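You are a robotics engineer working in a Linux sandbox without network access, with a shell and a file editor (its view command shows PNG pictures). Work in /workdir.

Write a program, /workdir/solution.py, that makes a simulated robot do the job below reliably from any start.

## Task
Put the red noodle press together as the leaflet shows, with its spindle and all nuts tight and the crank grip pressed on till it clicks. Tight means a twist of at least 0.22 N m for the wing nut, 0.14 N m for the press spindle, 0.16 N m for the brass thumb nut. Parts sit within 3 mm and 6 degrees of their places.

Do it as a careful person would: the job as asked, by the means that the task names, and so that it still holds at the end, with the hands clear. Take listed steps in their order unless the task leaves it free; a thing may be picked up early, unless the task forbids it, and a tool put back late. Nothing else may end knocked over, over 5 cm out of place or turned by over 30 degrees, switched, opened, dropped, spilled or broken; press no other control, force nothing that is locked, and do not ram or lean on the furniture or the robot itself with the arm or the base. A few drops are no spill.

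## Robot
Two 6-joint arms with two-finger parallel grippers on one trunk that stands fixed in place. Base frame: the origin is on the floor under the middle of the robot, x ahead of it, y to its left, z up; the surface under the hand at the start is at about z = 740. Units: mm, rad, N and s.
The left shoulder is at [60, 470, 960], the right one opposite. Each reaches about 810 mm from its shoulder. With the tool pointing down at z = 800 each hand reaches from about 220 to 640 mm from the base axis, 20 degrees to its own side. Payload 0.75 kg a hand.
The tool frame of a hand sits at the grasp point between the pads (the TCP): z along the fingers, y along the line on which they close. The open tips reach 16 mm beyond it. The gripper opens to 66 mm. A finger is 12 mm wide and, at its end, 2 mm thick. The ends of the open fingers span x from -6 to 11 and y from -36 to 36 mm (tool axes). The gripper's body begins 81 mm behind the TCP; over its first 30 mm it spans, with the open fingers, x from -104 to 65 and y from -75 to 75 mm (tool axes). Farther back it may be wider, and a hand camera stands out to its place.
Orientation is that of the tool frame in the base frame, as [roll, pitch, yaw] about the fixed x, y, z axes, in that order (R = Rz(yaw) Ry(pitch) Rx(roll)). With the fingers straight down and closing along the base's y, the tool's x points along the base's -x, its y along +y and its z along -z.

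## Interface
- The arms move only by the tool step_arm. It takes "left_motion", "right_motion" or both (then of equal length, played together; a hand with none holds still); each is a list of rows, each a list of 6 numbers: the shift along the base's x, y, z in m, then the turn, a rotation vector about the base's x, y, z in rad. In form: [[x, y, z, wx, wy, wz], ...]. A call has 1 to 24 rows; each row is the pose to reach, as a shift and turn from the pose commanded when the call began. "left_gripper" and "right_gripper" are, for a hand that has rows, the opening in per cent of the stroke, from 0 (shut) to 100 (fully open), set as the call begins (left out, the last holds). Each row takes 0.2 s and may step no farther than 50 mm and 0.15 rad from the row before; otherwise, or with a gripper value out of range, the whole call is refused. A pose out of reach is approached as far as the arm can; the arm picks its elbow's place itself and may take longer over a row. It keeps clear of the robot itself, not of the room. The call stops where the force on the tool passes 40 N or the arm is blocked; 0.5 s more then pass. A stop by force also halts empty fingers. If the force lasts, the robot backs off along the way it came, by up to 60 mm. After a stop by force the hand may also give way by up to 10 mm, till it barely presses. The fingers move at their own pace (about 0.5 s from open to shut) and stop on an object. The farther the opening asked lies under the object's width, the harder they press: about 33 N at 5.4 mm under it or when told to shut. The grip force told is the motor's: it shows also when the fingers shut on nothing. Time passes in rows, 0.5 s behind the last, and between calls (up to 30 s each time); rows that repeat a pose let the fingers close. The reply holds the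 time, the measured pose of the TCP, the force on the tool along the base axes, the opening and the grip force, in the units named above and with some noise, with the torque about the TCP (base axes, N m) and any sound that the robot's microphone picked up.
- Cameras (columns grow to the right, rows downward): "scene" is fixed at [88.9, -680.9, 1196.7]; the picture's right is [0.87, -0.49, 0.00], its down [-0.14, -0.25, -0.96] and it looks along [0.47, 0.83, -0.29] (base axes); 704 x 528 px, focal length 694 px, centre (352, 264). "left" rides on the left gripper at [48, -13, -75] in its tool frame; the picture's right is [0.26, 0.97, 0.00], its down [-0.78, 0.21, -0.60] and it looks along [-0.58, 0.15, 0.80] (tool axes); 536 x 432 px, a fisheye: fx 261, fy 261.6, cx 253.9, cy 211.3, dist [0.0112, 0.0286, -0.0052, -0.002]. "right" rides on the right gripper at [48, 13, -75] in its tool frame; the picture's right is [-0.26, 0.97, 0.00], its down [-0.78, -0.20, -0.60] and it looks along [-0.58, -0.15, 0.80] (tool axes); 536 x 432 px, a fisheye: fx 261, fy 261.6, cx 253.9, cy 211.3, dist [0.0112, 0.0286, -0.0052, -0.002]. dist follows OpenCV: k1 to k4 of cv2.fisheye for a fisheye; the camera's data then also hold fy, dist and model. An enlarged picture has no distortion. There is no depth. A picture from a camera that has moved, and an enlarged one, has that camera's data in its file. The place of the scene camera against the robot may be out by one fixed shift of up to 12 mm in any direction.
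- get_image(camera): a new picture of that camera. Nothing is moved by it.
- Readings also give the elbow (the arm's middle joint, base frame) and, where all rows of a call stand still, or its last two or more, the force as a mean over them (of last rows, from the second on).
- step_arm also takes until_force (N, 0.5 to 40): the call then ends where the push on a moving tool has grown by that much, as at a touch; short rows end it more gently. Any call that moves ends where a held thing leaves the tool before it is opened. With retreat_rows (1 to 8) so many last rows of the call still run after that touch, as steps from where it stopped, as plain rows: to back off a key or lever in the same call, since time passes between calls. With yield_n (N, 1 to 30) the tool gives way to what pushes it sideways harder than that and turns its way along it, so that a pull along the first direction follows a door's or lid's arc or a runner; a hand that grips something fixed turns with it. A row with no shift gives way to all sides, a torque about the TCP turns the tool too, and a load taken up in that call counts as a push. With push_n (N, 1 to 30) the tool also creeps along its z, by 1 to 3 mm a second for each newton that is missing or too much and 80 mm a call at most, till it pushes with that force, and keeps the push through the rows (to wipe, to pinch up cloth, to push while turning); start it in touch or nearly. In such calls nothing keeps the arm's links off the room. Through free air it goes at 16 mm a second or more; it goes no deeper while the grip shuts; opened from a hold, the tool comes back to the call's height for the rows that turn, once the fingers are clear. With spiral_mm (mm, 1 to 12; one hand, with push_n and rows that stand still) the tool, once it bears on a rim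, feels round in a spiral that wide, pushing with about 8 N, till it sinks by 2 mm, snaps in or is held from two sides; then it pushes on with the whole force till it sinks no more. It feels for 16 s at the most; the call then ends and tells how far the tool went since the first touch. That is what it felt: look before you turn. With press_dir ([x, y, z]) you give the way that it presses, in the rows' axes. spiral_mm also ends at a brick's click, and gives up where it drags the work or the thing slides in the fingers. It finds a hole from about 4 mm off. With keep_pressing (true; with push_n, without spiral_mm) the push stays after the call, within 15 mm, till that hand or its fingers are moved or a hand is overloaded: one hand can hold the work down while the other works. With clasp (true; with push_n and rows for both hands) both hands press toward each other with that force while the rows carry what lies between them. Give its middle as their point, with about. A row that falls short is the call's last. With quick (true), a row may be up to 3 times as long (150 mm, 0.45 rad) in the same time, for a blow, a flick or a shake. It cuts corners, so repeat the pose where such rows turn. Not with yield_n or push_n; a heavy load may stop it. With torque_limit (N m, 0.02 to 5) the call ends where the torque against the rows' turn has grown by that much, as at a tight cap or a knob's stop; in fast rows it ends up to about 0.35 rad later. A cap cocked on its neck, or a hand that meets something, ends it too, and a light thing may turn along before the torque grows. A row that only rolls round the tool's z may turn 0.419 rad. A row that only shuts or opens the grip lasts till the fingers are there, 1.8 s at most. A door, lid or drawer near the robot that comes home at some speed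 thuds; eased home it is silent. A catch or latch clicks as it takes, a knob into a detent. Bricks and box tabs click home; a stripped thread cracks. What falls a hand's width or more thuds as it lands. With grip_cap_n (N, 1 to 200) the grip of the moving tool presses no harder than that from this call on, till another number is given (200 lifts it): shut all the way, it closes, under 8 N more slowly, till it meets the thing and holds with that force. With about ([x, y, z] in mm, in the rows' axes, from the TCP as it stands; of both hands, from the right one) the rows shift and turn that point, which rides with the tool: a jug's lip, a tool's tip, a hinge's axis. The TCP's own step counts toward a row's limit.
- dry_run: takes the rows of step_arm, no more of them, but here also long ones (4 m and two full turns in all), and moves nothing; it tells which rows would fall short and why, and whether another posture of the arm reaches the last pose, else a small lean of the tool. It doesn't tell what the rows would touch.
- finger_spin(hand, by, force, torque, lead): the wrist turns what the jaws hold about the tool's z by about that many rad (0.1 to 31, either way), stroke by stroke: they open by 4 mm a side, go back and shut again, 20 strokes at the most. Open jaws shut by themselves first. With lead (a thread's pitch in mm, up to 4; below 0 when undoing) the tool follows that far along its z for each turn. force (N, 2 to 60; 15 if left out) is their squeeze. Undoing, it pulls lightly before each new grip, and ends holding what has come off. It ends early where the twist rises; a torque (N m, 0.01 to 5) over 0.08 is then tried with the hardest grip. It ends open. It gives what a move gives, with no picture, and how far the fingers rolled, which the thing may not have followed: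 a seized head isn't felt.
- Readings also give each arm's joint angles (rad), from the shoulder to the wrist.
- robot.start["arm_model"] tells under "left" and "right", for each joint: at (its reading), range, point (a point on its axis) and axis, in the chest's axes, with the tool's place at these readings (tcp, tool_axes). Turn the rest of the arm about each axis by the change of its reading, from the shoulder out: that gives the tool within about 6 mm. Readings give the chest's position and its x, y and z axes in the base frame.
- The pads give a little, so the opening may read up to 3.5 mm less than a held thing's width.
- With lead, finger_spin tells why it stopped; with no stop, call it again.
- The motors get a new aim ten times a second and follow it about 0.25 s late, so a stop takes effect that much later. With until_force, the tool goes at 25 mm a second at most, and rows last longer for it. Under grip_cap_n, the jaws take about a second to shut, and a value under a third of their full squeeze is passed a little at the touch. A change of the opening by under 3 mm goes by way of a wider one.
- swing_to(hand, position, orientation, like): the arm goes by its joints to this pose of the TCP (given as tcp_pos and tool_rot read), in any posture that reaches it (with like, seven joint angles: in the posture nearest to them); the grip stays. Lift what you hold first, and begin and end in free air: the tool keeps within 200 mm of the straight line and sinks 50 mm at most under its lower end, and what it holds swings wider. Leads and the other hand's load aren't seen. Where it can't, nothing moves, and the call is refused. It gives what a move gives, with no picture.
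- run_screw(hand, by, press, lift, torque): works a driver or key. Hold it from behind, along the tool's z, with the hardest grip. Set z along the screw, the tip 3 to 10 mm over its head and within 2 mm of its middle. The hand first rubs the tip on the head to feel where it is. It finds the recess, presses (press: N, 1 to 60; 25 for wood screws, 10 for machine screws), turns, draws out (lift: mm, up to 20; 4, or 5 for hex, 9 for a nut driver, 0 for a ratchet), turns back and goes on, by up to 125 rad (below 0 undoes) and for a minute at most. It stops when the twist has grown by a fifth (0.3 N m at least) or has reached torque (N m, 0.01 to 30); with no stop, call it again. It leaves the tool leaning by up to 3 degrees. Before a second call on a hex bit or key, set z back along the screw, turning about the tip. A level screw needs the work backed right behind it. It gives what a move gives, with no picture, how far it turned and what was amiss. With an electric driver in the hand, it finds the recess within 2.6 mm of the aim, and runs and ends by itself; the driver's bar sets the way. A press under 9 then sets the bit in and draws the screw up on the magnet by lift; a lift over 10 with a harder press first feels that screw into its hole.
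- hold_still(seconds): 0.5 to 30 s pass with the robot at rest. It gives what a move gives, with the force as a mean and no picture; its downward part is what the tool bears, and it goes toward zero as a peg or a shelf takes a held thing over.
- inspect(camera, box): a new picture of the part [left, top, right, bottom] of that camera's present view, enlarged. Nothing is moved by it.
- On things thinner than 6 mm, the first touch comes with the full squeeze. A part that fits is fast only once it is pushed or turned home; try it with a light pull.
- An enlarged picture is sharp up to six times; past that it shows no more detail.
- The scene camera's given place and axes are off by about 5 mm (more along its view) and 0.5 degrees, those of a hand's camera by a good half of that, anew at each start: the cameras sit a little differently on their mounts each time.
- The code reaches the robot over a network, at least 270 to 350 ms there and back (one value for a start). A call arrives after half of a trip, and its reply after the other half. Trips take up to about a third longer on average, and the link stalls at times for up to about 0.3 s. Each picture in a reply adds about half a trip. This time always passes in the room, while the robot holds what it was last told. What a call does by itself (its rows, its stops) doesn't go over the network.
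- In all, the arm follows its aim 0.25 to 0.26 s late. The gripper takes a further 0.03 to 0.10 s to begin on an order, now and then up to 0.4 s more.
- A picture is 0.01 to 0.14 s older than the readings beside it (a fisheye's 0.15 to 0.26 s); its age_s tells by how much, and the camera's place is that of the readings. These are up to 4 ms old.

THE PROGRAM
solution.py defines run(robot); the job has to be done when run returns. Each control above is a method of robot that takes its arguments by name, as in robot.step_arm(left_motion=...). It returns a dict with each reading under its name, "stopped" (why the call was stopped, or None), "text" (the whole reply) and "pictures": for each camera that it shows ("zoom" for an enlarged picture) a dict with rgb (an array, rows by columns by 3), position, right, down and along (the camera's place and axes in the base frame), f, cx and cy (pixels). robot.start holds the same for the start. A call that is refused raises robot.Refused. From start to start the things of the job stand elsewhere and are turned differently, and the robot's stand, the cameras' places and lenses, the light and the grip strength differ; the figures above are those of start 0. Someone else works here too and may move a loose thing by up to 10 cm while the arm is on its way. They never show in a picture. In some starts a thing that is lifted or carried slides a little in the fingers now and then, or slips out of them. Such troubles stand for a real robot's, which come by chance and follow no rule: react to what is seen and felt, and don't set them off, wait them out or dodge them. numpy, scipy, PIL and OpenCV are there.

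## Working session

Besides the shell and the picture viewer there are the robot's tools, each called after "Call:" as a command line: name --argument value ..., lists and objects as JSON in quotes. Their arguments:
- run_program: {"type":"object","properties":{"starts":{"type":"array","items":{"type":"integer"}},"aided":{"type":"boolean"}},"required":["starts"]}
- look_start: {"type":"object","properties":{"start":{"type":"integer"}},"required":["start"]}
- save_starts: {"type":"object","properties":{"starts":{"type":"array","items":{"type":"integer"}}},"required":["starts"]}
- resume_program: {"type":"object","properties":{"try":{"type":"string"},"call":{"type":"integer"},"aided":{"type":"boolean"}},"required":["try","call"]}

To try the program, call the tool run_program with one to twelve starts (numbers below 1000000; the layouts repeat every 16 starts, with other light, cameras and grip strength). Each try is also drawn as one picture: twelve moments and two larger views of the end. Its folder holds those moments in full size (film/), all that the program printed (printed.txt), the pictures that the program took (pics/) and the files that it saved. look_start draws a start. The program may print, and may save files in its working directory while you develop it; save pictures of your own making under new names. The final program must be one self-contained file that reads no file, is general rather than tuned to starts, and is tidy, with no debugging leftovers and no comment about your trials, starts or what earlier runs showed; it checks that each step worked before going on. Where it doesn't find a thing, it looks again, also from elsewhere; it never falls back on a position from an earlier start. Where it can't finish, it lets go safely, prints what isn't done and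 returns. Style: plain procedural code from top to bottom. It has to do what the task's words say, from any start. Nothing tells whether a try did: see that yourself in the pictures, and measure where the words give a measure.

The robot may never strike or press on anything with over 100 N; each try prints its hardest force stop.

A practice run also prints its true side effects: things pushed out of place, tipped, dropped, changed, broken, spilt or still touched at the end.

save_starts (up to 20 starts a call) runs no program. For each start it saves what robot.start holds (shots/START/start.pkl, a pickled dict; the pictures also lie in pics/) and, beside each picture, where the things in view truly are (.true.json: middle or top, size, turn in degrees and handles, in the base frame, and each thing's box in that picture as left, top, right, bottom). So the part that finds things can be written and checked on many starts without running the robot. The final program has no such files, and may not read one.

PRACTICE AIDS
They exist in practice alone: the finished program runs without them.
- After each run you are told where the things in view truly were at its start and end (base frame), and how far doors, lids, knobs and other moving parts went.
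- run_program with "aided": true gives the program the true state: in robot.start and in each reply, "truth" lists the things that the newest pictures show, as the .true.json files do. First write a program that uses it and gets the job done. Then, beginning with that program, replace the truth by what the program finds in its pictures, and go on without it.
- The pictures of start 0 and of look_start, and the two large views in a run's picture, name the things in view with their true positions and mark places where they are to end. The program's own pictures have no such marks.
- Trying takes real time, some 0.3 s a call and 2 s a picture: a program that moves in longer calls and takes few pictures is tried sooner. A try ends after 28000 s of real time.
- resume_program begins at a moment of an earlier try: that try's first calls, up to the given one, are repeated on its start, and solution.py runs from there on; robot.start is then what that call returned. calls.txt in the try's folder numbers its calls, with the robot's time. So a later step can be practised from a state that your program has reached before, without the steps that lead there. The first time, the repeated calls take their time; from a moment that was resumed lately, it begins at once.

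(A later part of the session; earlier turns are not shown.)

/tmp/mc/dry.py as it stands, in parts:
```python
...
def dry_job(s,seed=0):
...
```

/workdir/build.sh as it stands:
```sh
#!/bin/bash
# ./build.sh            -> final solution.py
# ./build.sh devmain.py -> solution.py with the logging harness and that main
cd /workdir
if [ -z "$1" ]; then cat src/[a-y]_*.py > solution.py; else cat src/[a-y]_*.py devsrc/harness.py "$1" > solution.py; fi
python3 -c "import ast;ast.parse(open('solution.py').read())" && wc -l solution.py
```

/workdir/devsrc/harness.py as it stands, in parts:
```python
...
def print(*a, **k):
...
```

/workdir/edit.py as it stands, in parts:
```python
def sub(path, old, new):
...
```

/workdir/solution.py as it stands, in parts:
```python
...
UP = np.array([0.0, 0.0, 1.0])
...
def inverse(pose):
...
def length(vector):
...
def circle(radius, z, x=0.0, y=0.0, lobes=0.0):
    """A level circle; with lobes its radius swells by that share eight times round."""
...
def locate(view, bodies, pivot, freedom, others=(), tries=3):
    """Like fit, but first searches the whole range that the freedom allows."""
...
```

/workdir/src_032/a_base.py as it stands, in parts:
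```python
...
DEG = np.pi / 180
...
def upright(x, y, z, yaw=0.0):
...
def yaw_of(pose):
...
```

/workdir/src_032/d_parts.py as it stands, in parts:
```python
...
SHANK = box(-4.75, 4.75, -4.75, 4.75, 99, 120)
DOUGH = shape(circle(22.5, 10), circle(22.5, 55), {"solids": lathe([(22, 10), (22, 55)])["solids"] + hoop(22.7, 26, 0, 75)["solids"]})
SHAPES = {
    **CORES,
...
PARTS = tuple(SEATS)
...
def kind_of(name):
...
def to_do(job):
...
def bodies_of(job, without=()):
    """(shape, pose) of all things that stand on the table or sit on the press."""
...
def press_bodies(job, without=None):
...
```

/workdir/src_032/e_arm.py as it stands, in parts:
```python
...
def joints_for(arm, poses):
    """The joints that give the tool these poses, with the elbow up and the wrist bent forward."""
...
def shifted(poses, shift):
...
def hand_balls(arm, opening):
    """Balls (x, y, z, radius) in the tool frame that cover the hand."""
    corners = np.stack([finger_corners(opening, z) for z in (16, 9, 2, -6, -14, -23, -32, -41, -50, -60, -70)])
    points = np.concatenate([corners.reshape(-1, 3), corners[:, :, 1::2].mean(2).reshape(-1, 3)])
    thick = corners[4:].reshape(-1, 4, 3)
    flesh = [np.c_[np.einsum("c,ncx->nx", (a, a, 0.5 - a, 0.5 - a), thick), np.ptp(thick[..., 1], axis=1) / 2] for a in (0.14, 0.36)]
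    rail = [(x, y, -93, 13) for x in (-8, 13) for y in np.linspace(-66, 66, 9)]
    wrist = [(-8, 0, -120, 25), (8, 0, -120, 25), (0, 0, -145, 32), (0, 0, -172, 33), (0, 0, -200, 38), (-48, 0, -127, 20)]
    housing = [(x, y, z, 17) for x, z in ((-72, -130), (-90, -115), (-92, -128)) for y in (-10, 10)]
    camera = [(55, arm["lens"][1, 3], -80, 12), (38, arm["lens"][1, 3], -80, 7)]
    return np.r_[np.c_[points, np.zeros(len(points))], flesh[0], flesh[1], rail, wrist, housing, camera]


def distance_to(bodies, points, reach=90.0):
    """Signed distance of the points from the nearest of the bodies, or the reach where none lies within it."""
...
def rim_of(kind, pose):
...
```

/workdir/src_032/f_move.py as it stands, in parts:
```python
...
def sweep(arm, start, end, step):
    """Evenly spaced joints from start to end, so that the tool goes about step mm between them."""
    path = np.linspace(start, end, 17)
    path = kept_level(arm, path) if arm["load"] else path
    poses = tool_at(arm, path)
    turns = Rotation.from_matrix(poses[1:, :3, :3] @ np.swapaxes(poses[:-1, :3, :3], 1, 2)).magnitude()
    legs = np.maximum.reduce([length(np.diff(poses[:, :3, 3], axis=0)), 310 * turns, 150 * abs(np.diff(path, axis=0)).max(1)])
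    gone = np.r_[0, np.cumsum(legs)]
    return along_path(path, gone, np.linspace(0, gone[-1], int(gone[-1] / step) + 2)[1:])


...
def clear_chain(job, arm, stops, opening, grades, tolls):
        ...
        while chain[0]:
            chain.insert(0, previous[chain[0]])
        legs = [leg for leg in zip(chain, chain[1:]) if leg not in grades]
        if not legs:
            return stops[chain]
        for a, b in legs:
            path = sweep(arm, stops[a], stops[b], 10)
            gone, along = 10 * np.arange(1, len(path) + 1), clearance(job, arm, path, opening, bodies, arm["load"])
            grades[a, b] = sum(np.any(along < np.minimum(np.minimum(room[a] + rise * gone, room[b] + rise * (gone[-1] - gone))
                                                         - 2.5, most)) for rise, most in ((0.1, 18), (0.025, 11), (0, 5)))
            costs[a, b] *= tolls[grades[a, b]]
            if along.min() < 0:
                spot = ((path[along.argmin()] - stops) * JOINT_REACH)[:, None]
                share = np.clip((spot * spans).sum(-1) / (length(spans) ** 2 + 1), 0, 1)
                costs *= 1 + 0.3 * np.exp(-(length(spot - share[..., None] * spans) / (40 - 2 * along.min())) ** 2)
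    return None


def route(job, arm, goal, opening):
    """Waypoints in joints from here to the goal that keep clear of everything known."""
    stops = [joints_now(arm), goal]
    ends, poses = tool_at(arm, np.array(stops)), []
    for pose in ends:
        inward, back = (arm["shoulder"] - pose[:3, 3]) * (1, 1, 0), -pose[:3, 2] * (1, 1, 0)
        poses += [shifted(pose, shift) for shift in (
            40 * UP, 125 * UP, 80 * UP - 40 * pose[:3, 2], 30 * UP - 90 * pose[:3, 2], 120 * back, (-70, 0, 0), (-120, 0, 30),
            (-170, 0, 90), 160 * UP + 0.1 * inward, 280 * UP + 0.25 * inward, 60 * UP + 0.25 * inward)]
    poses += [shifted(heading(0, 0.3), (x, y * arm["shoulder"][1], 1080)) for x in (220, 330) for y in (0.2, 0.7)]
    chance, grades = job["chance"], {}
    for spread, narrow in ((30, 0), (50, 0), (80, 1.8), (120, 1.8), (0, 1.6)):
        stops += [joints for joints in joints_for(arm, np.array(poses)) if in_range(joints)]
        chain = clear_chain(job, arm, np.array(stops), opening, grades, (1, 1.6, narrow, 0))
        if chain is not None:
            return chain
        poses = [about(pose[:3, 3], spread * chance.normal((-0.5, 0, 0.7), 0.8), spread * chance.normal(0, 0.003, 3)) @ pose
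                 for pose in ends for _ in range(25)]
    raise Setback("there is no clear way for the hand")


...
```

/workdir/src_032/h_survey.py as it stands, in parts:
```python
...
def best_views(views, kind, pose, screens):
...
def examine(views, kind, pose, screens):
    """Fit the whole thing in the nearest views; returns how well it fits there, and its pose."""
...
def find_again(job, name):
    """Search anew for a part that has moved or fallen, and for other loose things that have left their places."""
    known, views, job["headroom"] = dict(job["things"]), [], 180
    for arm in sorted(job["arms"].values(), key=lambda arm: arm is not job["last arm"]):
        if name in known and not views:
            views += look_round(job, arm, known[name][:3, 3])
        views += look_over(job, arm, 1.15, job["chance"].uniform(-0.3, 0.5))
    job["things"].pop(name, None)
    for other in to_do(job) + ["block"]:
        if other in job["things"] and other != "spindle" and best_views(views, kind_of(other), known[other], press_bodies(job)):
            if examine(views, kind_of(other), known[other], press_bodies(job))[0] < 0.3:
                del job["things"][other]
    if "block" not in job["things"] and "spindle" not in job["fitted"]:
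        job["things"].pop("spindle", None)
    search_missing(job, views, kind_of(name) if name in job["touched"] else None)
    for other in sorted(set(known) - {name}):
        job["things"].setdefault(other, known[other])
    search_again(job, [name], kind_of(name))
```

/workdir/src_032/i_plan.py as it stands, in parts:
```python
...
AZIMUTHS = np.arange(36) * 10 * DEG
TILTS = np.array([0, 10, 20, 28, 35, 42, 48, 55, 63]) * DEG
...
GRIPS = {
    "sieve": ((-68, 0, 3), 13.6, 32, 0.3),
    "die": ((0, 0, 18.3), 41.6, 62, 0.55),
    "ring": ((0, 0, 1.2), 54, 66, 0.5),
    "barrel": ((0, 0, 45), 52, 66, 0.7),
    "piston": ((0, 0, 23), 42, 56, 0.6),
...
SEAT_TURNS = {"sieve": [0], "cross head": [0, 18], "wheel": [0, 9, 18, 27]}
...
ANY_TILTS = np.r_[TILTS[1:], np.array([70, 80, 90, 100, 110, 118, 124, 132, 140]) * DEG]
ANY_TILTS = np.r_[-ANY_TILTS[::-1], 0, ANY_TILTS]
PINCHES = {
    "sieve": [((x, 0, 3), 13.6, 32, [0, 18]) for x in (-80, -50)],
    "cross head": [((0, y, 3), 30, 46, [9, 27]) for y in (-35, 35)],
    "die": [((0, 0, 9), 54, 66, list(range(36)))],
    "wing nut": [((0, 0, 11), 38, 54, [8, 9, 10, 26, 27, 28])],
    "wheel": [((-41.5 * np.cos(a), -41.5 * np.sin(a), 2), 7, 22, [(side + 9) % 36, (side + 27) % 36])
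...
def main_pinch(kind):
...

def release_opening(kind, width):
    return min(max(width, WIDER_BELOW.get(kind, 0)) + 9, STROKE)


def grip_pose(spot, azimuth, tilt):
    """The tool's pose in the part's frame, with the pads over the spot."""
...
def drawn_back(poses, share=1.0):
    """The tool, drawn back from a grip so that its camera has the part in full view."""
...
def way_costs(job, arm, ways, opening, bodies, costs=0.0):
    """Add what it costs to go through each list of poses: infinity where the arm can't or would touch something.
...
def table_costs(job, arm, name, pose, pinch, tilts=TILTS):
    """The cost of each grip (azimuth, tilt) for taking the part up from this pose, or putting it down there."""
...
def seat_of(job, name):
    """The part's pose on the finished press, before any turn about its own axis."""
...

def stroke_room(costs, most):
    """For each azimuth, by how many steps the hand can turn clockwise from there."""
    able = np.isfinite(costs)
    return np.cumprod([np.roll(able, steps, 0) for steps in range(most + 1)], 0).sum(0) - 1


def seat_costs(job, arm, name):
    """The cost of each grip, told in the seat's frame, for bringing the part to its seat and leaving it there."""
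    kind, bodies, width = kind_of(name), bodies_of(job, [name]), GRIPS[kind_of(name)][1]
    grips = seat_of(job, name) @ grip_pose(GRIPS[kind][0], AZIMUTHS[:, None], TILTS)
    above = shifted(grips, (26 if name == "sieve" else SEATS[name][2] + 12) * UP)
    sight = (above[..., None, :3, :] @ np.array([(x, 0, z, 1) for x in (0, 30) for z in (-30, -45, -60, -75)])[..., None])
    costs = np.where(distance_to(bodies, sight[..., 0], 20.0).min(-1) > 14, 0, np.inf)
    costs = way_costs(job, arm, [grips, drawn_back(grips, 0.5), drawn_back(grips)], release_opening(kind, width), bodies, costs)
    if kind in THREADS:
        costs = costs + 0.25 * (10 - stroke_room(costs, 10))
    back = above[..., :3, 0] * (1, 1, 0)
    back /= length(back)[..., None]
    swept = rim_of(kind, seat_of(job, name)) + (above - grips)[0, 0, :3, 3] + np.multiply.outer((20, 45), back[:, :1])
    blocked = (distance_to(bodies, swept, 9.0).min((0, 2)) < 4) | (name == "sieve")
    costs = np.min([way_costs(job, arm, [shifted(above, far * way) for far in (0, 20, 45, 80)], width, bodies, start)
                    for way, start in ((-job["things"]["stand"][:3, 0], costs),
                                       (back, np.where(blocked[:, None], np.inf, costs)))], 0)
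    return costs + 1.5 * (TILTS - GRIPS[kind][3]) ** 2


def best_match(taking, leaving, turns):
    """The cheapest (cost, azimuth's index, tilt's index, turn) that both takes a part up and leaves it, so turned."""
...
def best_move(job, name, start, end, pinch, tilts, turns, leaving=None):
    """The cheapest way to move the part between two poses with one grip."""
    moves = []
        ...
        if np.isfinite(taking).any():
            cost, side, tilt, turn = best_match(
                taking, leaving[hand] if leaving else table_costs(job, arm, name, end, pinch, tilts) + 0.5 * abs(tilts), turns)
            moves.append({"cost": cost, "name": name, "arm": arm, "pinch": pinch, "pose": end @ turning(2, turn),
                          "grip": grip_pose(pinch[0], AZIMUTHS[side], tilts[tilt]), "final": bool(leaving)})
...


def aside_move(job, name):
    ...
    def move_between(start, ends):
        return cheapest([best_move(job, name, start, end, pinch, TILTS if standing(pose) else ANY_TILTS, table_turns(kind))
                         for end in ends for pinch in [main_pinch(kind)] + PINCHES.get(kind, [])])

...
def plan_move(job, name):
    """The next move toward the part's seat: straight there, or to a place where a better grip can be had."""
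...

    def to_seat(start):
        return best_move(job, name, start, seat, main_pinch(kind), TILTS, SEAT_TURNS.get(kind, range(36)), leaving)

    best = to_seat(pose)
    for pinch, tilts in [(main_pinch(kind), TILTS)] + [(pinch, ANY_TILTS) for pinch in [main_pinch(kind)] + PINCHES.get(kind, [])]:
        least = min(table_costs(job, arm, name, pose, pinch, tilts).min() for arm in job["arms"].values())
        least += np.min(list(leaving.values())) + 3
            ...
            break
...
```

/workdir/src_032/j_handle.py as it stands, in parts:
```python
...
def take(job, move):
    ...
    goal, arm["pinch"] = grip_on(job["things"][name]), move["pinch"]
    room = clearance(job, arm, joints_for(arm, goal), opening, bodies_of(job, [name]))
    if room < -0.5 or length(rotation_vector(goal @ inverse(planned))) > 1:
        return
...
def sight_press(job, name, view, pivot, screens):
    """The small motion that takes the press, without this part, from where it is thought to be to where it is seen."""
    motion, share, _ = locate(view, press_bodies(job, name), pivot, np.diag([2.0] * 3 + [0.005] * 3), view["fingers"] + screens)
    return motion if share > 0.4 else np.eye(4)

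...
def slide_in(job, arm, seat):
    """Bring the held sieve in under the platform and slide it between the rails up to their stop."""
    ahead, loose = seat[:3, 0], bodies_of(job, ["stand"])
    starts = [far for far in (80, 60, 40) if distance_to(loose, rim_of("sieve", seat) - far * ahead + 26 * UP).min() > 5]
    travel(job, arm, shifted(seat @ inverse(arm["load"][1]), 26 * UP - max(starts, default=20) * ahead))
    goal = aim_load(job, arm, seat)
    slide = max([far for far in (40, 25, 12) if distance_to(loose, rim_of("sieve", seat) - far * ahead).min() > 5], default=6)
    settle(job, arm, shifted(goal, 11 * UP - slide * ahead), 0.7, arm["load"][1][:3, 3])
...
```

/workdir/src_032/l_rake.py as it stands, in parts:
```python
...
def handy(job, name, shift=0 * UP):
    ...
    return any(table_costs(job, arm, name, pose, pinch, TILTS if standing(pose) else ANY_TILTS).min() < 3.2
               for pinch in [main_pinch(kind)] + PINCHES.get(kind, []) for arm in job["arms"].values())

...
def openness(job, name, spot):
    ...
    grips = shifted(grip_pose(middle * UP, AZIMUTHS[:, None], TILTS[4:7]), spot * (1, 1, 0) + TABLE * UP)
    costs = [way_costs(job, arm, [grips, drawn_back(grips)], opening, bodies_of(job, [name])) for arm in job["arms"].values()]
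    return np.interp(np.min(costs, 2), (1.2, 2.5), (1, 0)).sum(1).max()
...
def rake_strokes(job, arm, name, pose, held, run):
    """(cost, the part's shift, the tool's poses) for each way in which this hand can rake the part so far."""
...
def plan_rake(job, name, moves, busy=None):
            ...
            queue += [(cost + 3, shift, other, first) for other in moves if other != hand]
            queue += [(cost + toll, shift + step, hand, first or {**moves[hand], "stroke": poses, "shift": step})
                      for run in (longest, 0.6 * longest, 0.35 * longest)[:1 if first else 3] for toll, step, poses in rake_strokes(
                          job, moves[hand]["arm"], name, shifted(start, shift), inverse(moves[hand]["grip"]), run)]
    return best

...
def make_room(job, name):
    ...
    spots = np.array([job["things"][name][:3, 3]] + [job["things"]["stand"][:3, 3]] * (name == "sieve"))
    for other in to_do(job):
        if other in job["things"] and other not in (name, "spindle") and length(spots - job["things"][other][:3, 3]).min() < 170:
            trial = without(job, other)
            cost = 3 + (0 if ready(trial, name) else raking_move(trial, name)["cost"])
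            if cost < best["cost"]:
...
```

```bash
cd /workdir; python3 - <<'E'
from edit import *
sub('src/d_parts.py','''circle(22.5, 55), {"solids": lathe''','''circle(22.5, 55),
              {"solids": lathe''')
sub('src/e_arm.py','''axis=1) / 2] for a in (0.14, 0.36)]''','''axis=1) / 2]
             for a in (0.14, 0.36)]''')
sub('src/f_move.py','''310 * turns, 150 * abs''','''310 * turns,
                              150 * abs''')
sub('src/f_move.py','''            grades[a, b] = sum(np.any(along < np.minimum(np.minimum(room[a] + rise * gone, room[b] + rise * (gone[-1] - gone))
                                                         - 2.5, most)) for rise, most in ((0.1, 18), (0.025, 11), (0, 5)))
''','''            needs = [np.minimum(np.minimum(room[a] + rise * gone, room[b] + rise * (gone[-1] - gone)) - 2.5, most)
                     for rise, most in ((0.1, 18), (0.025, 11), (0, 5))]
            grades[a, b] = sum(np.any(along < need) for need in needs)
''')
sub('src/f_move.py','''(-70, 0, 0), (-120, 0, 30),
            (-170''','''(-70, 0, 0),
            (-120, 0, 30), (-170''')
sub('src/h_survey.py','''        if other in job["things"] and other != "spindle" and best_views(views, kind_of(other), known[other], press_bodies(job)):
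            if examine(views, kind_of(other), known[other], press_bodies(job))[0] < 0.3:
''','''        if other in job["things"] and other != "spindle":
            kind, screens = kind_of(other), press_bodies(job)
            if best_views(views, kind, known[other], screens) and examine(views, kind, known[other], screens)[0] < 0.3:
''')
sub('src/i_plan.py','''    costs = way_costs(job, arm, [grips, drawn_back(grips, 0.5), drawn_back(grips)], release_opening(kind, width), bodies, costs)
''','''    way_out = [grips, drawn_back(grips, 0.5), drawn_back(grips)]
    costs = way_costs(job, arm, way_out, release_opening(kind, width), bodies, costs)
''')
sub('src/i_plan.py','''            cost, side, tilt, turn = best_match(
                taking, leaving[hand] if leaving else table_costs(job, arm, name, end, pinch, tilts) + 0.5 * abs(tilts), turns)
''','''            placing = leaving[hand] if leaving else table_costs(job, arm, name, end, pinch, tilts) + 0.5 * abs(tilts)
            cost, side, tilt, turn = best_match(taking, placing, turns)
''')
sub('src/i_plan.py','''    best = to_seat(pose)
    for pinch, tilts in [(main_pinch(kind), TILTS)] + [(pinch, ANY_TILTS) for pinch in [main_pinch(kind)] + PINCHES.get(kind, [])]:
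''','''    best = to_seat(pose)
    for pinch, tilts in [(main_pinch(kind), TILTS)] + [(pinch, ANY_TILTS) for pinch in pinches_of(kind)]:
''')
sub('src/i_plan.py','''for end in ends for pinch in [main_pinch(kind)] + PINCHES.get(kind, [])])''','''for end in ends for pinch in pinches_of(kind)])''')
sub('src/l_rake.py','''for pinch in [main_pinch(kind)] + PINCHES.get(kind, []) for arm''','''for pinch in pinches_of(kind) for arm''')
sub('src/i_plan.py','''def release_opening(''','''def pinches_of(kind):
    return [main_pinch(kind)] + PINCHES.get(kind, [])


def release_opening(''')
sub('src/j_handle.py','''    motion, share, _ = locate(view, press_bodies(job, name), pivot, np.diag([2.0] * 3 + [0.005] * 3), view["fingers"] + screens)
''','''    freedom = np.diag([2.0] * 3 + [0.005] * 3)
    motion, share, _ = locate(view, press_bodies(job, name), pivot, freedom, view["fingers"] + screens)
''')
sub('src/j_handle.py','''    ahead, loose = seat[:3, 0], bodies_of(job, ["stand"])
    starts = [far for far in (80, 60, 40) if distance_to(loose, rim_of("sieve", seat) - far * ahead + 26 * UP).min() > 5]
''','''    ahead, loose, rim = seat[:3, 0], bodies_of(job, ["stand"]), rim_of("sieve", seat)
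    starts = [far for far in (80, 60, 40) if distance_to(loose, rim - far * ahead + 26 * UP).min() > 5]
''')
sub('src/j_handle.py','''distance_to(loose, rim_of("sieve", seat) - far * ahead).min()''','''distance_to(loose, rim - far * ahead).min()''')
sub('src/l_rake.py','''opening, bodies_of(job, [name])) for arm in job["arms"].values()]''','''opening, bodies_of(job, [name]))
             for arm in job["arms"].values()]''')
sub('src/l_rake.py','''            queue += [(cost + toll, shift + step, hand, first or {**moves[hand], "stroke": poses, "shift": step})
                      for run in (longest, 0.6 * longest, 0.35 * longest)[:1 if first else 3] for toll, step, poses in rake_strokes(
                          job, moves[hand]["arm"], name, shifted(start, shift), inverse(moves[hand]["grip"]), run)]
''','''            move = moves[hand]
            for run in (longest, 0.6 * longest, 0.35 * longest)[:1 if first else 3]:
                strokes = rake_strokes(job, move["arm"], name, shifted(start, shift), inverse(move["grip"]), run)
                queue += [(cost + toll, shift + step, hand, first or {**move, "stroke": poses, "shift": step})
                          for toll, step, poses in strokes]
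''')
sub('src/l_rake.py','''    for other in to_do(job):
        if other in job["things"] and other not in (name, "spindle") and length(spots - job["things"][other][:3, 3]).min() < 170:
''','''    for other in to_do(job):
        near = other in job["things"] and length(spots - job["things"][other][:3, 3]).min() < 170
        if near and other not in (name, "spindle"):
''')
E
./build.sh; python3 - < lint.py; (timeout 250 python3 dry.py 7 5| tail -5); ./build.sh; sed -n '/^def find_again/,/^    search_again/p' solution.py; rm -rf src_032; cp -r src src_032; cp solution.py solution_032.py
```

```text
2375 solution.py
unused ['run']
longest line 125
7 28s  |spe [2.0]wh@r38/20:4.2 [0.9]l-30/63:11.9 th(611,68) th(591,96) th(588,131) th(603,162) [0.7]th@l-69/28:1.7 [0.9]l-40/48:1.2 l115/r50 |whl [2.0]l-120/35:2.6
5 28s  |sie [0.7]wi@l-10/10:3.0 [0.6]l74/10:1.4 |spe [2.3]wh@r40/35:4.7 [0.9]l-30/63:7.6 th(633,78) ELB th(613,106) th(593,135) th(608,166) [0.7]th@l-57/28:1.7 [0.9]l-40/48:1.2 l115/r50 |whl [2.0]l-0/35:2.6 |crp [0.9]r-22/55:3.1 RANGE(travel) ELB
2375 solution.py
def find_again(job, name):
    """Search anew for a part that has moved or fallen, and for other loose things that have left their places."""
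    known, views, job["headroom"] = dict(job["things"]), [], 180
    for arm in sorted(job["arms"].values(), key=lambda arm: arm is not job["last arm"]):
        if name in known and not views:
            views += look_round(job, arm, known[name][:3, 3])
        views += look_over(job, arm, 1.15, job["chance"].uniform(-0.3, 0.5))
    job["things"].pop(name, None)
    for other in to_do(job) + ["block"]:
        if other in job["things"] and other != "spindle":
            kind, screens = kind_of(other), press_bodies(job)
            if best_views(views, kind, known[other], screens) and examine(views, kind, known[other], screens)[0] < 0.3:
                del job["things"][other]
    if "block" not in job["things"] and "spindle" not in job["fitted"]:
        job["things"].pop("spindle", None)
    search_missing(job, views, kind_of(name) if name in job["touched"] else None)
    for other in sorted(set(known) - {name}):
        job["things"].setdefault(other, known[other])
    search_again(job, [name], kind_of(name))
```

```bash
cd /workdir; cat dry.py | head -70; for r in runs/031_* runs/030_*; do grep "TAKE crank grip.*True" $r/log.txt | tail -1 | sed 's/\[0.0, 0.0, [-0-9.]*\]//g' | awk -v r=${r#runs/} '{$1="";$2="";print r,$0}' | cut -c1-170; done
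```

```text
exec(open('/workdir/dev.py').read())
NOTE=[]
def drive(job, arm, path, opening=None, wait=0, since=None, push=0.0, **o):
    path, job["last arm"] = np.reshape(path, (-1, 6)), arm
    if len(path):
        if not in_range(path).all(): NOTE.append('RANGE(%s)'%sys._getframe(2).f_code.co_name)
        if path[:,2].min()<0.62: NOTE.append('ELB')
        arm["read"] = path[-1] - arm["offsets"]
    if opening is not None: arm["opening"] = opening or DRY["width"]
    return {"stopped": None}
DRY={"width":0}
def photograph(*a,**k): return {}
def sight_part(job, arm, name): return True
def holding(*a): return True
def sight_load(*a): pass
def aim_load(job, arm, seat): return seat @ inverse(arm["load"][1])
def lower(job, arm, goal, start, end): drive(job, arm, joints_for(arm, shifted(goal, max(end,0) * UP))); return 0
def press_on(job, arm, goal): job["heard"]="snap"
def sight_seated(job, arm, name):
    p=seat_of(job,name); job["things"][name]=upright(*p[:3,3],yaw_of(job["things"][name]) if name!="spindle" else rng.uniform(0,6)); return True
def screw_down(job, arm, name):
    kind=kind_of(name); R=stroke_ranges(job,name); NOTE.append('/'.join('%s%.0f'%(h[0],r[2]/DEG) for h,r in R.items()))
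    for h,r in R.items():
        DRY["width"]=GRIPS[kind][1]; change_hands(job,arm,job["arms"][h],kind,turning_grip(kind,job["things"][name][:3,3],r[1],r[0])); arm=job["arms"][h]
    draw_back(job, arm)
_take=take
def take(job, move):
    name=move["name"]; DRY["width"]=move["pinch"][1]; p=job["things"][name]@move["grip"]; z=p[:3,2]
    NOTE.append('[%.1f]'%table_costs(job,move['arm'],name,job['things'][name],move['pinch'],ANY_TILTS).min()+(name[:2]+'@')*(name!=DRY['name'])+'%s%.0f/%.0f%s:%.1f'%(move['arm']['hand'][0],np.arctan2(z[1],z[0])/DEG,np.arccos(-z[2])/DEG,'f'*int(p[2,0]>0.05),move['cost'])); _take(job, move)
def follow(job, arm, name, shift):
    job["things"][name] = shifted(job["things"][name], shift); side=np.sign(arm["shoulder"][1]); spot=job["things"][name][:3,3]
    pose=viewpoint(job, arm, spot * (1, 1, 0) + TABLE * UP, 240, 0.95, -0.5*side)
    NOTE.append('%s(%.0f,%.0f)%s'%(name[:2],spot[0],spot[1],'NOVIEW'*(pose is None)))
    if pose is not None: travel(job,arm,pose)
def dry_job(s,seed=0):
    global rng
    rng=np.random.default_rng(seed*100+s); job=true_job(s); job.update(fitted=[],cleared=[],misses=[],touched=set(),heard="",chance=np.random.default_rng(0))
    if seed:
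        shift=np.r_[rng.normal(0,4,2),0]
        for k in job["things"]: job["things"][k]=shifted(job["things"][k],shift+(k not in("spindle","block"))*np.r_[rng.normal(0,1,2),0])
    for arm in job["arms"].values():
        arm["offsets"]=rng.normal(0,1,6)*(.02,.02,.02,.05,.03,.03)*(seed>0); arm["read"]=joints_for(arm,rest_pose(arm))-arm["offsets"]; arm["opening"]=66; job["last arm"]=arm
    return job
if __name__=="__main__" and len(sys.argv)>1:
  for arg in sys.argv[1:]:
    s,seed=(list(map(int,arg.split('.')))+[0])[:2]; job=dry_job(s,seed); t=time.time(); txt=''
    for name in PARTS:
        NOTE.clear(); DRY["name"]=name; t1=time.time()
        try: add_part(job,name)
        except Setback as e:
            NOTE.append('FAIL '+str(e)[:18]); job['things'][name]=seat_of(job,name)
            for arm in job["arms"].values(): arm["load"]=None; arm["read"]=joints_for(arm,rest_pose(arm))-arm["offsets"]
        job['fitted']+=[name]*(name not in job['fitted']); line=' |'+name[:2]+name[-1]+' '+' '.join(dict.fromkeys(NOTE))
        import os
        if os.environ.get('ALL') or 'FAIL' in line or 'RANGE' in line or '@' in line or '(' in line or 'wh' in line[:5] or time.time()-t1>20: txt+=line+('(%.0fs)'%(time.time()-t1))*(time.time()-t1>20)
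    print(arg,'%.0fs'%(time.time()-t),txt,flush=True)
031_start144   TAKE crank grip cost 1.5 left z[-0.6, -0.2, -0.7] at [266.2, 248.7, 740.0] to [495.2, 113.3, 1028.9] True
031_start145   TAKE crank grip cost 1.5 right z[-0.7, 0.3, -0.7] at [313.3, -101.4, 740.0] to [540.0, -64.0, 1028.9] [-0.0, -0.0, -113.7] True
031_start147   TAKE crank grip cost 1.5 right z[0.4, -0.5, -0.7] at [420.7, -116.9, 740.0] to [479.3, -48.0, 1028.9] True
031_start148   TAKE crank grip cost 3.1 right z[0.4, -0.7, -0.6] at [404.9, -192.3, 740.0] to [595.9, 3.9, 1028.9] True
031_start149   TAKE crank grip cost 2.0 right z[0.8, -0.3, -0.6] at [452.9, -53.8, 740.0] to [539.3, 47.7, 1028.9] True
031_start150   TAKE crank grip cost 1.9 right z[-0.3, 0.8, -0.6] at [266.8, 148.2, 740.0] to [534.0, 47.9, 1028.9] True
031_start152   TAKE crank grip cost 1.6 left z[0.7, 0.0, -0.7] at [384.1, -34.2, 740.0] to [549.3, 196.9, 1028.9] True
031_start153   TAKE crank grip cost 1.5 left z[0.5, 0.2, -0.8] at [372.1, 63.2, 740.0] to [507.4, 216.7, 1028.9] True
031_start156   TAKE crank grip cost 1.5 left z[-0.0, 0.6, -0.8] at [347.0, 375.4, 740.0] to [427.2, 249.3, 1028.9] [-0.0, -0.0, -118.4] True
031_start158   TAKE crank grip cost 1.6 right z[-0.8, 0.3, -0.6] at [269.7, -39.9, 740.0] to [537.3, 3.1, 1028.9] [-0.0, -0.0, -126.2] True
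031_start159   TAKE crank grip cost 1.5 left z[-0.6, -0.2, -0.7] at [285.8, 166.4, 740.0] to [506.4, 216.1, 1028.9] True
030_start128   TAKE crank grip cost 1.5 left z[-0.6, -0.2, -0.7] at [266.1, 248.8, 740.0] to [495.8, 113.8, 1028.9] True
030_start129   TAKE crank grip cost 1.5 right z[-0.6, 0.3, -0.7] at [354.8, -82.4, 740.0] to [484.2, -58.8, 1028.9] [-0.0, -0.0, -168.3] True
030_start130   TAKE crank grip cost 1.4 left z[0.6, -0.2, -0.7] at [458.0, -53.4, 740.0] to [495.3, 107.3, 1028.9] True
030_start133   TAKE crank grip cost 2.0 right z[0.8, -0.3, -0.6] at [452.6, -52.9, 740.0] to [539.7, 49.0, 1028.9] True
030_start135   TAKE crank grip cost 1.7 left z[-0.8, -0.1, -0.6] at [308.6, 158.7, 740.0] to [549.8, 93.8, 1028.9] True
030_start138   TAKE crank grip cost 2.4 right z[-0.1, 0.8, -0.6] at [329.4, 172.0, 740.0] to [542.5, 53.9, 1028.9] True
030_start139   TAKE crank grip cost 1.4 left z[0.6, 0.0, -0.8] at [419.4, 29.5, 740.0] to [495.5, 113.3, 1028.9] True
030_start140   TAKE crank grip cost 1.6 left z[-0.0, 0.6, -0.8] at [346.6, 374.7, 740.0] to [445.9, 192.8, 1028.9] True
030_start141   TAKE crank grip cost 1.7 right z[-0.1, 0.8, -0.6] at [333.0, 146.3, 740.0] to [532.1, 37.8, 1028.9] True
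030_start143   TAKE crank grip cost 1.7 left z[0.1, 0.7, -0.7] at [286.5, 166.3, 740.0] to [516.3, 134.9, 1028.9] True
```

```bash
cd /workdir; cat > /tmp/pin.py <<'E'
import sys; sys.argv=['x']
exec(open('/workdir/dry.py').read())
for s in (5,4,1,8):
  for seed in (0,1,2):
    job=dry_job(s,seed)
    for n in PARTS[:-1]: job['things'][n]=seat_of(job,n); job['fitted'].append(n)
    out=[]
    for a in range(-90,91,15):
        job['things']['wheel']=upright(*seat_of(job,'wheel')[:3,3],a*DEG)
        c={h:seat_costs(job,arm,'crank grip') for h,arm in job['arms'].items()}
        h=min(c,key=lambda h:c[h].min()); i,t=np.unravel_index(c[h].argmin(),c[h].shape)
        g=seat_of(job,'crank grip')@grip_pose(GRIPS['crank grip'][0],AZIMUTHS[i],TILTS[t])
        out.append('%d:%.1f/%.2f'%(a,c[h].min(),joints_for(job['arms'][h],shifted(g,34*UP))[2]))
    print(s,seed,' '.join(out))
E
python3 /tmp/pin.py
```

```text
5 0 -90:0.7/0.92 -75:0.8/0.87 -60:0.8/0.78 -45:1.0/0.82 -30:1.2/0.78 -15:2.1/0.58 0:1.2/0.81 15:0.9/0.83 30:0.7/1.00 45:0.6/0.98 60:0.6/1.10 75:0.6/1.23 90:0.6/1.29
5 1 -90:0.7/0.90 -75:0.8/0.83 -60:0.9/0.73 -45:1.0/0.78 -30:1.3/0.72 -15:2.2/0.59 0:1.1/0.81 15:0.9/0.83 30:0.7/1.01 45:0.6/0.99 60:0.6/1.10 75:0.6/1.24 90:0.6/1.30
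5 2 -90:0.7/0.89 -75:0.8/0.81 -60:0.9/0.71 -45:1.1/0.77 -30:1.3/0.71 -15:2.1/0.63 0:1.1/0.84 15:0.9/0.85 30:0.7/1.03 45:0.6/1.00 60:0.6/1.12 75:0.6/1.26 90:0.6/1.32
4 0 -90:0.7/0.93 -75:0.8/0.87 -60:0.9/0.75 -45:1.0/0.86 -30:1.3/0.69 -15:6.2/0.72 0:inf/0.20 15:1.6/0.56 30:1.0/0.81 45:0.8/0.91 60:0.7/0.82 75:0.6/0.94 90:0.6/1.01
4 1 -90:0.7/0.91 -75:0.8/0.84 -60:0.9/0.74 -45:1.0/0.84 -30:1.3/0.66 -15:6.2/0.72 0:inf/0.20 15:1.6/0.56 30:1.0/0.98 45:0.8/0.91 60:0.7/0.82 75:0.6/0.94 90:0.6/1.01
4 2 -90:0.7/0.90 -75:0.8/0.81 -60:0.9/0.71 -45:1.0/0.81 -30:1.4/0.61 -15:6.3/0.68 0:inf/0.20 15:1.8/0.79 30:1.0/0.94 45:0.8/0.87 60:0.7/1.00 75:0.6/0.91 90:0.6/0.99
1 0 -90:0.6/1.09 -75:0.6/1.02 -60:0.6/1.11 -45:0.6/0.93 -30:0.7/0.97 -15:1.0/1.00 0:1.7/0.85 15:1.1/0.79 30:0.9/0.96 45:0.7/0.91 60:0.6/0.89 75:0.6/0.98 90:0.6/1.04
1 1 -90:0.6/1.13 -75:0.6/1.07 -60:0.6/0.99 -45:0.6/0.97 -30:0.7/1.02 -15:1.0/0.87 0:1.5/0.60 15:1.2/0.77 30:0.9/0.94 45:0.7/0.97 60:0.7/0.86 75:0.6/0.95 90:0.6/1.01
1 2 -90:0.6/1.07 -75:0.6/1.01 -60:0.6/1.09 -45:0.6/0.90 -30:0.8/0.95 -15:1.0/0.98 0:1.8/0.81 15:1.2/0.72 30:0.9/0.91 45:0.7/0.94 60:0.7/0.83 75:0.6/0.93 90:0.6/0.99
8 0 -90:0.7/1.15 -75:0.9/0.94 -60:1.1/1.01 -45:1.1/0.84 -30:1.0/0.85 -15:1.1/1.05 0:1.0/0.95 15:0.8/1.08 30:0.7/1.10 45:0.6/1.12 60:0.6/1.20 75:0.6/1.48 90:0.6/1.55
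8 1 -90:0.7/1.09 -75:0.9/1.08 -60:1.1/0.92 -45:1.1/0.98 -30:1.1/1.00 -15:1.1/0.97 0:1.1/0.96 15:0.8/0.98 30:0.7/1.01 45:0.6/1.16 60:0.6/1.12 75:0.6/1.42 90:0.6/1.50
8 2 -90:0.7/1.13 -75:0.9/0.92 -60:1.1/1.01 -45:1.1/1.06 -30:1.0/0.85 -15:1.1/1.04 0:1.0/0.96 15:0.8/0.98 30:0.7/1.11 45:0.6/1.13 60:0.6/1.20 75:0.6/1.48 90:0.6/1.55
```

```bash
cd /workdir; nproc; python3 - <<'E'
from edit import *
sub('src/i_plan.py','''def stroke_room(''','''def seat_turns(kind, seat):
    """The turns that the part may have in its seat; the wheel's pin mustn't end at the back, beyond the hands' reach."""
    return [turn for turn in SEAT_TURNS.get(kind, range(36))
            if kind != "wheel" or np.cos(yaw_of(seat) + AZIMUTHS[turn]) < 0.75]


def stroke_room(''')
sub('src/i_plan.py','''TILTS, SEAT_TURNS.get(kind, range(36)), leaving)''','''TILTS, seat_turns(kind, seat), leaving)''')
E
./build.sh; head -12 dev.py; cat > /tmp/wh.py <<'E'
import sys; A=sys.argv[1:]; sys.argv=['x']
exec(open('/workdir/dry.py').read())
new=seat_turns
def old(kind,seat): return list(SEAT_TURNS.get(kind,range(36)))
for s in map(int,A):
    job=dry_job(s,1)
    for n in PARTS[:-3]: job['things'][n]=seat_of(job,n); job['fitted'].append(n)
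    out=[]
    for a in (0,22,45,67):
        job['things']['spindle']=upright(*seat_of(job,'spindle')[:3,3],a*DEG)
        r=[]
        for f in (old,new):
            seat_turns=f; m=plan_move(job,'wheel'); r.append('%.1f%s'%(m['cost'],'' if m.get('final') else 'R'))
        out.append('>'.join(r))
    print(s,' '.join(out),flush=True)
E
export OMP_NUM_THREADS=1; (timeout 170 python3 /tmp/wh.py 0 1 2 3 & timeout 170 python3 /tmp/wh.py 4 5 6 7 & timeout 170 python3 /tmp/wh.py 8 9 10 11 & timeout 170 python3 /tmp/wh.py 12 13 14 15; wait) | sort -n
```

```text
2
2381 solution.py
import pickle,glob,json,sys,time
for f in sorted(glob.glob('/workdir/src/[a-y]_*.py')): exec(compile(open(f).read(),f,'exec'))
np.set_printoptions(suppress=True,linewidth=200,precision=2)
def draw(view,bodies,others=(),im=None,col=(0,255,0),scale=2,gamma=0.8):
    if im is None: im=cv2.resize((255*(view['rgb'][:,:,::-1]/255.)**gamma).astype(np.uint8),None,fx=scale,fy=scale,interpolation=cv2.INTER_CUBIC)
    if bodies:
        P,T=visible_edges(view,bodies,others,count=700)
        for u in (project(view,P)+0.5)*scale-0.5: cv2.circle(im,tuple(int(round(a*4)) for a in u),3,col,-1,cv2.LINE_AA,2)
    return im
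def sheet(ims,cols,path='/tmp/a.png',width=1600):
    h=max(i.shape[0] for i in ims); w=max(i.shape[1] for i in ims); W=np.zeros((h*((len(ims)+cols-1)//cols),w*cols,3),np.uint8)
    for k,i in enumerate(ims): W[k//cols*h:k//cols*h+i.shape[0],k%cols*w:k%cols*w+i.shape[1]]=i
0 8.3R>8.3R 8.3R>8.3R 8.3R>8.3R 8.3R>8.3R
1 2.8>2.8 2.6>2.6 2.6>2.6 2.7>3.1
2 8.3R>8.3R 8.3R>8.3R 8.2R>8.2R 8.3R>8.3R
3 2.7>3.9 2.9>2.9 2.6>2.6 2.6>2.7
4 8.7R>8.7R 8.6R>8.6R 8.7R>8.7R 8.7R>8.7R
5 8.9R>8.9R 3.9>8.8R 8.8R>8.8R 3.9>3.9
6 8.5R>8.5R 8.4R>8.4R 3.8>3.8 8.4R>8.4R
7 8.3R>8.3R 8.3R>8.3R 8.3R>8.3R 8.3R>8.3R
8 9.0R>9.0R 9.0R>9.0R 9.0R>9.0R 9.0R>9.0R
9 3.0>3.0 3.0>3.0 3.0>3.0 3.0>3.9
10 8.7R>8.7R 3.7>3.7 8.7R>8.7R 4.2>4.2
11 8.3R>8.3R 8.3R>8.3R 8.3R>8.3R 8.3R>8.3R
12 2.5>2.5 2.5>2.5 2.5>2.5 2.5>2.5
13 8.5R>8.5R 8.4R>8.4R 3.7>3.7 5.4>5.4
14 3.0>3.0 3.3>8.3R 3.5>3.5 2.9>3.0
15 infR>infR infR>infR infR>infR infR>infR
```

```bash
cd /workdir; ./build.sh; python3 - < lint.py; rm -rf src_032; cp -r src src_032; cp solution.py solution_032.py
```

```text
2381 solution.py
unused ['run']
longest line 125
```

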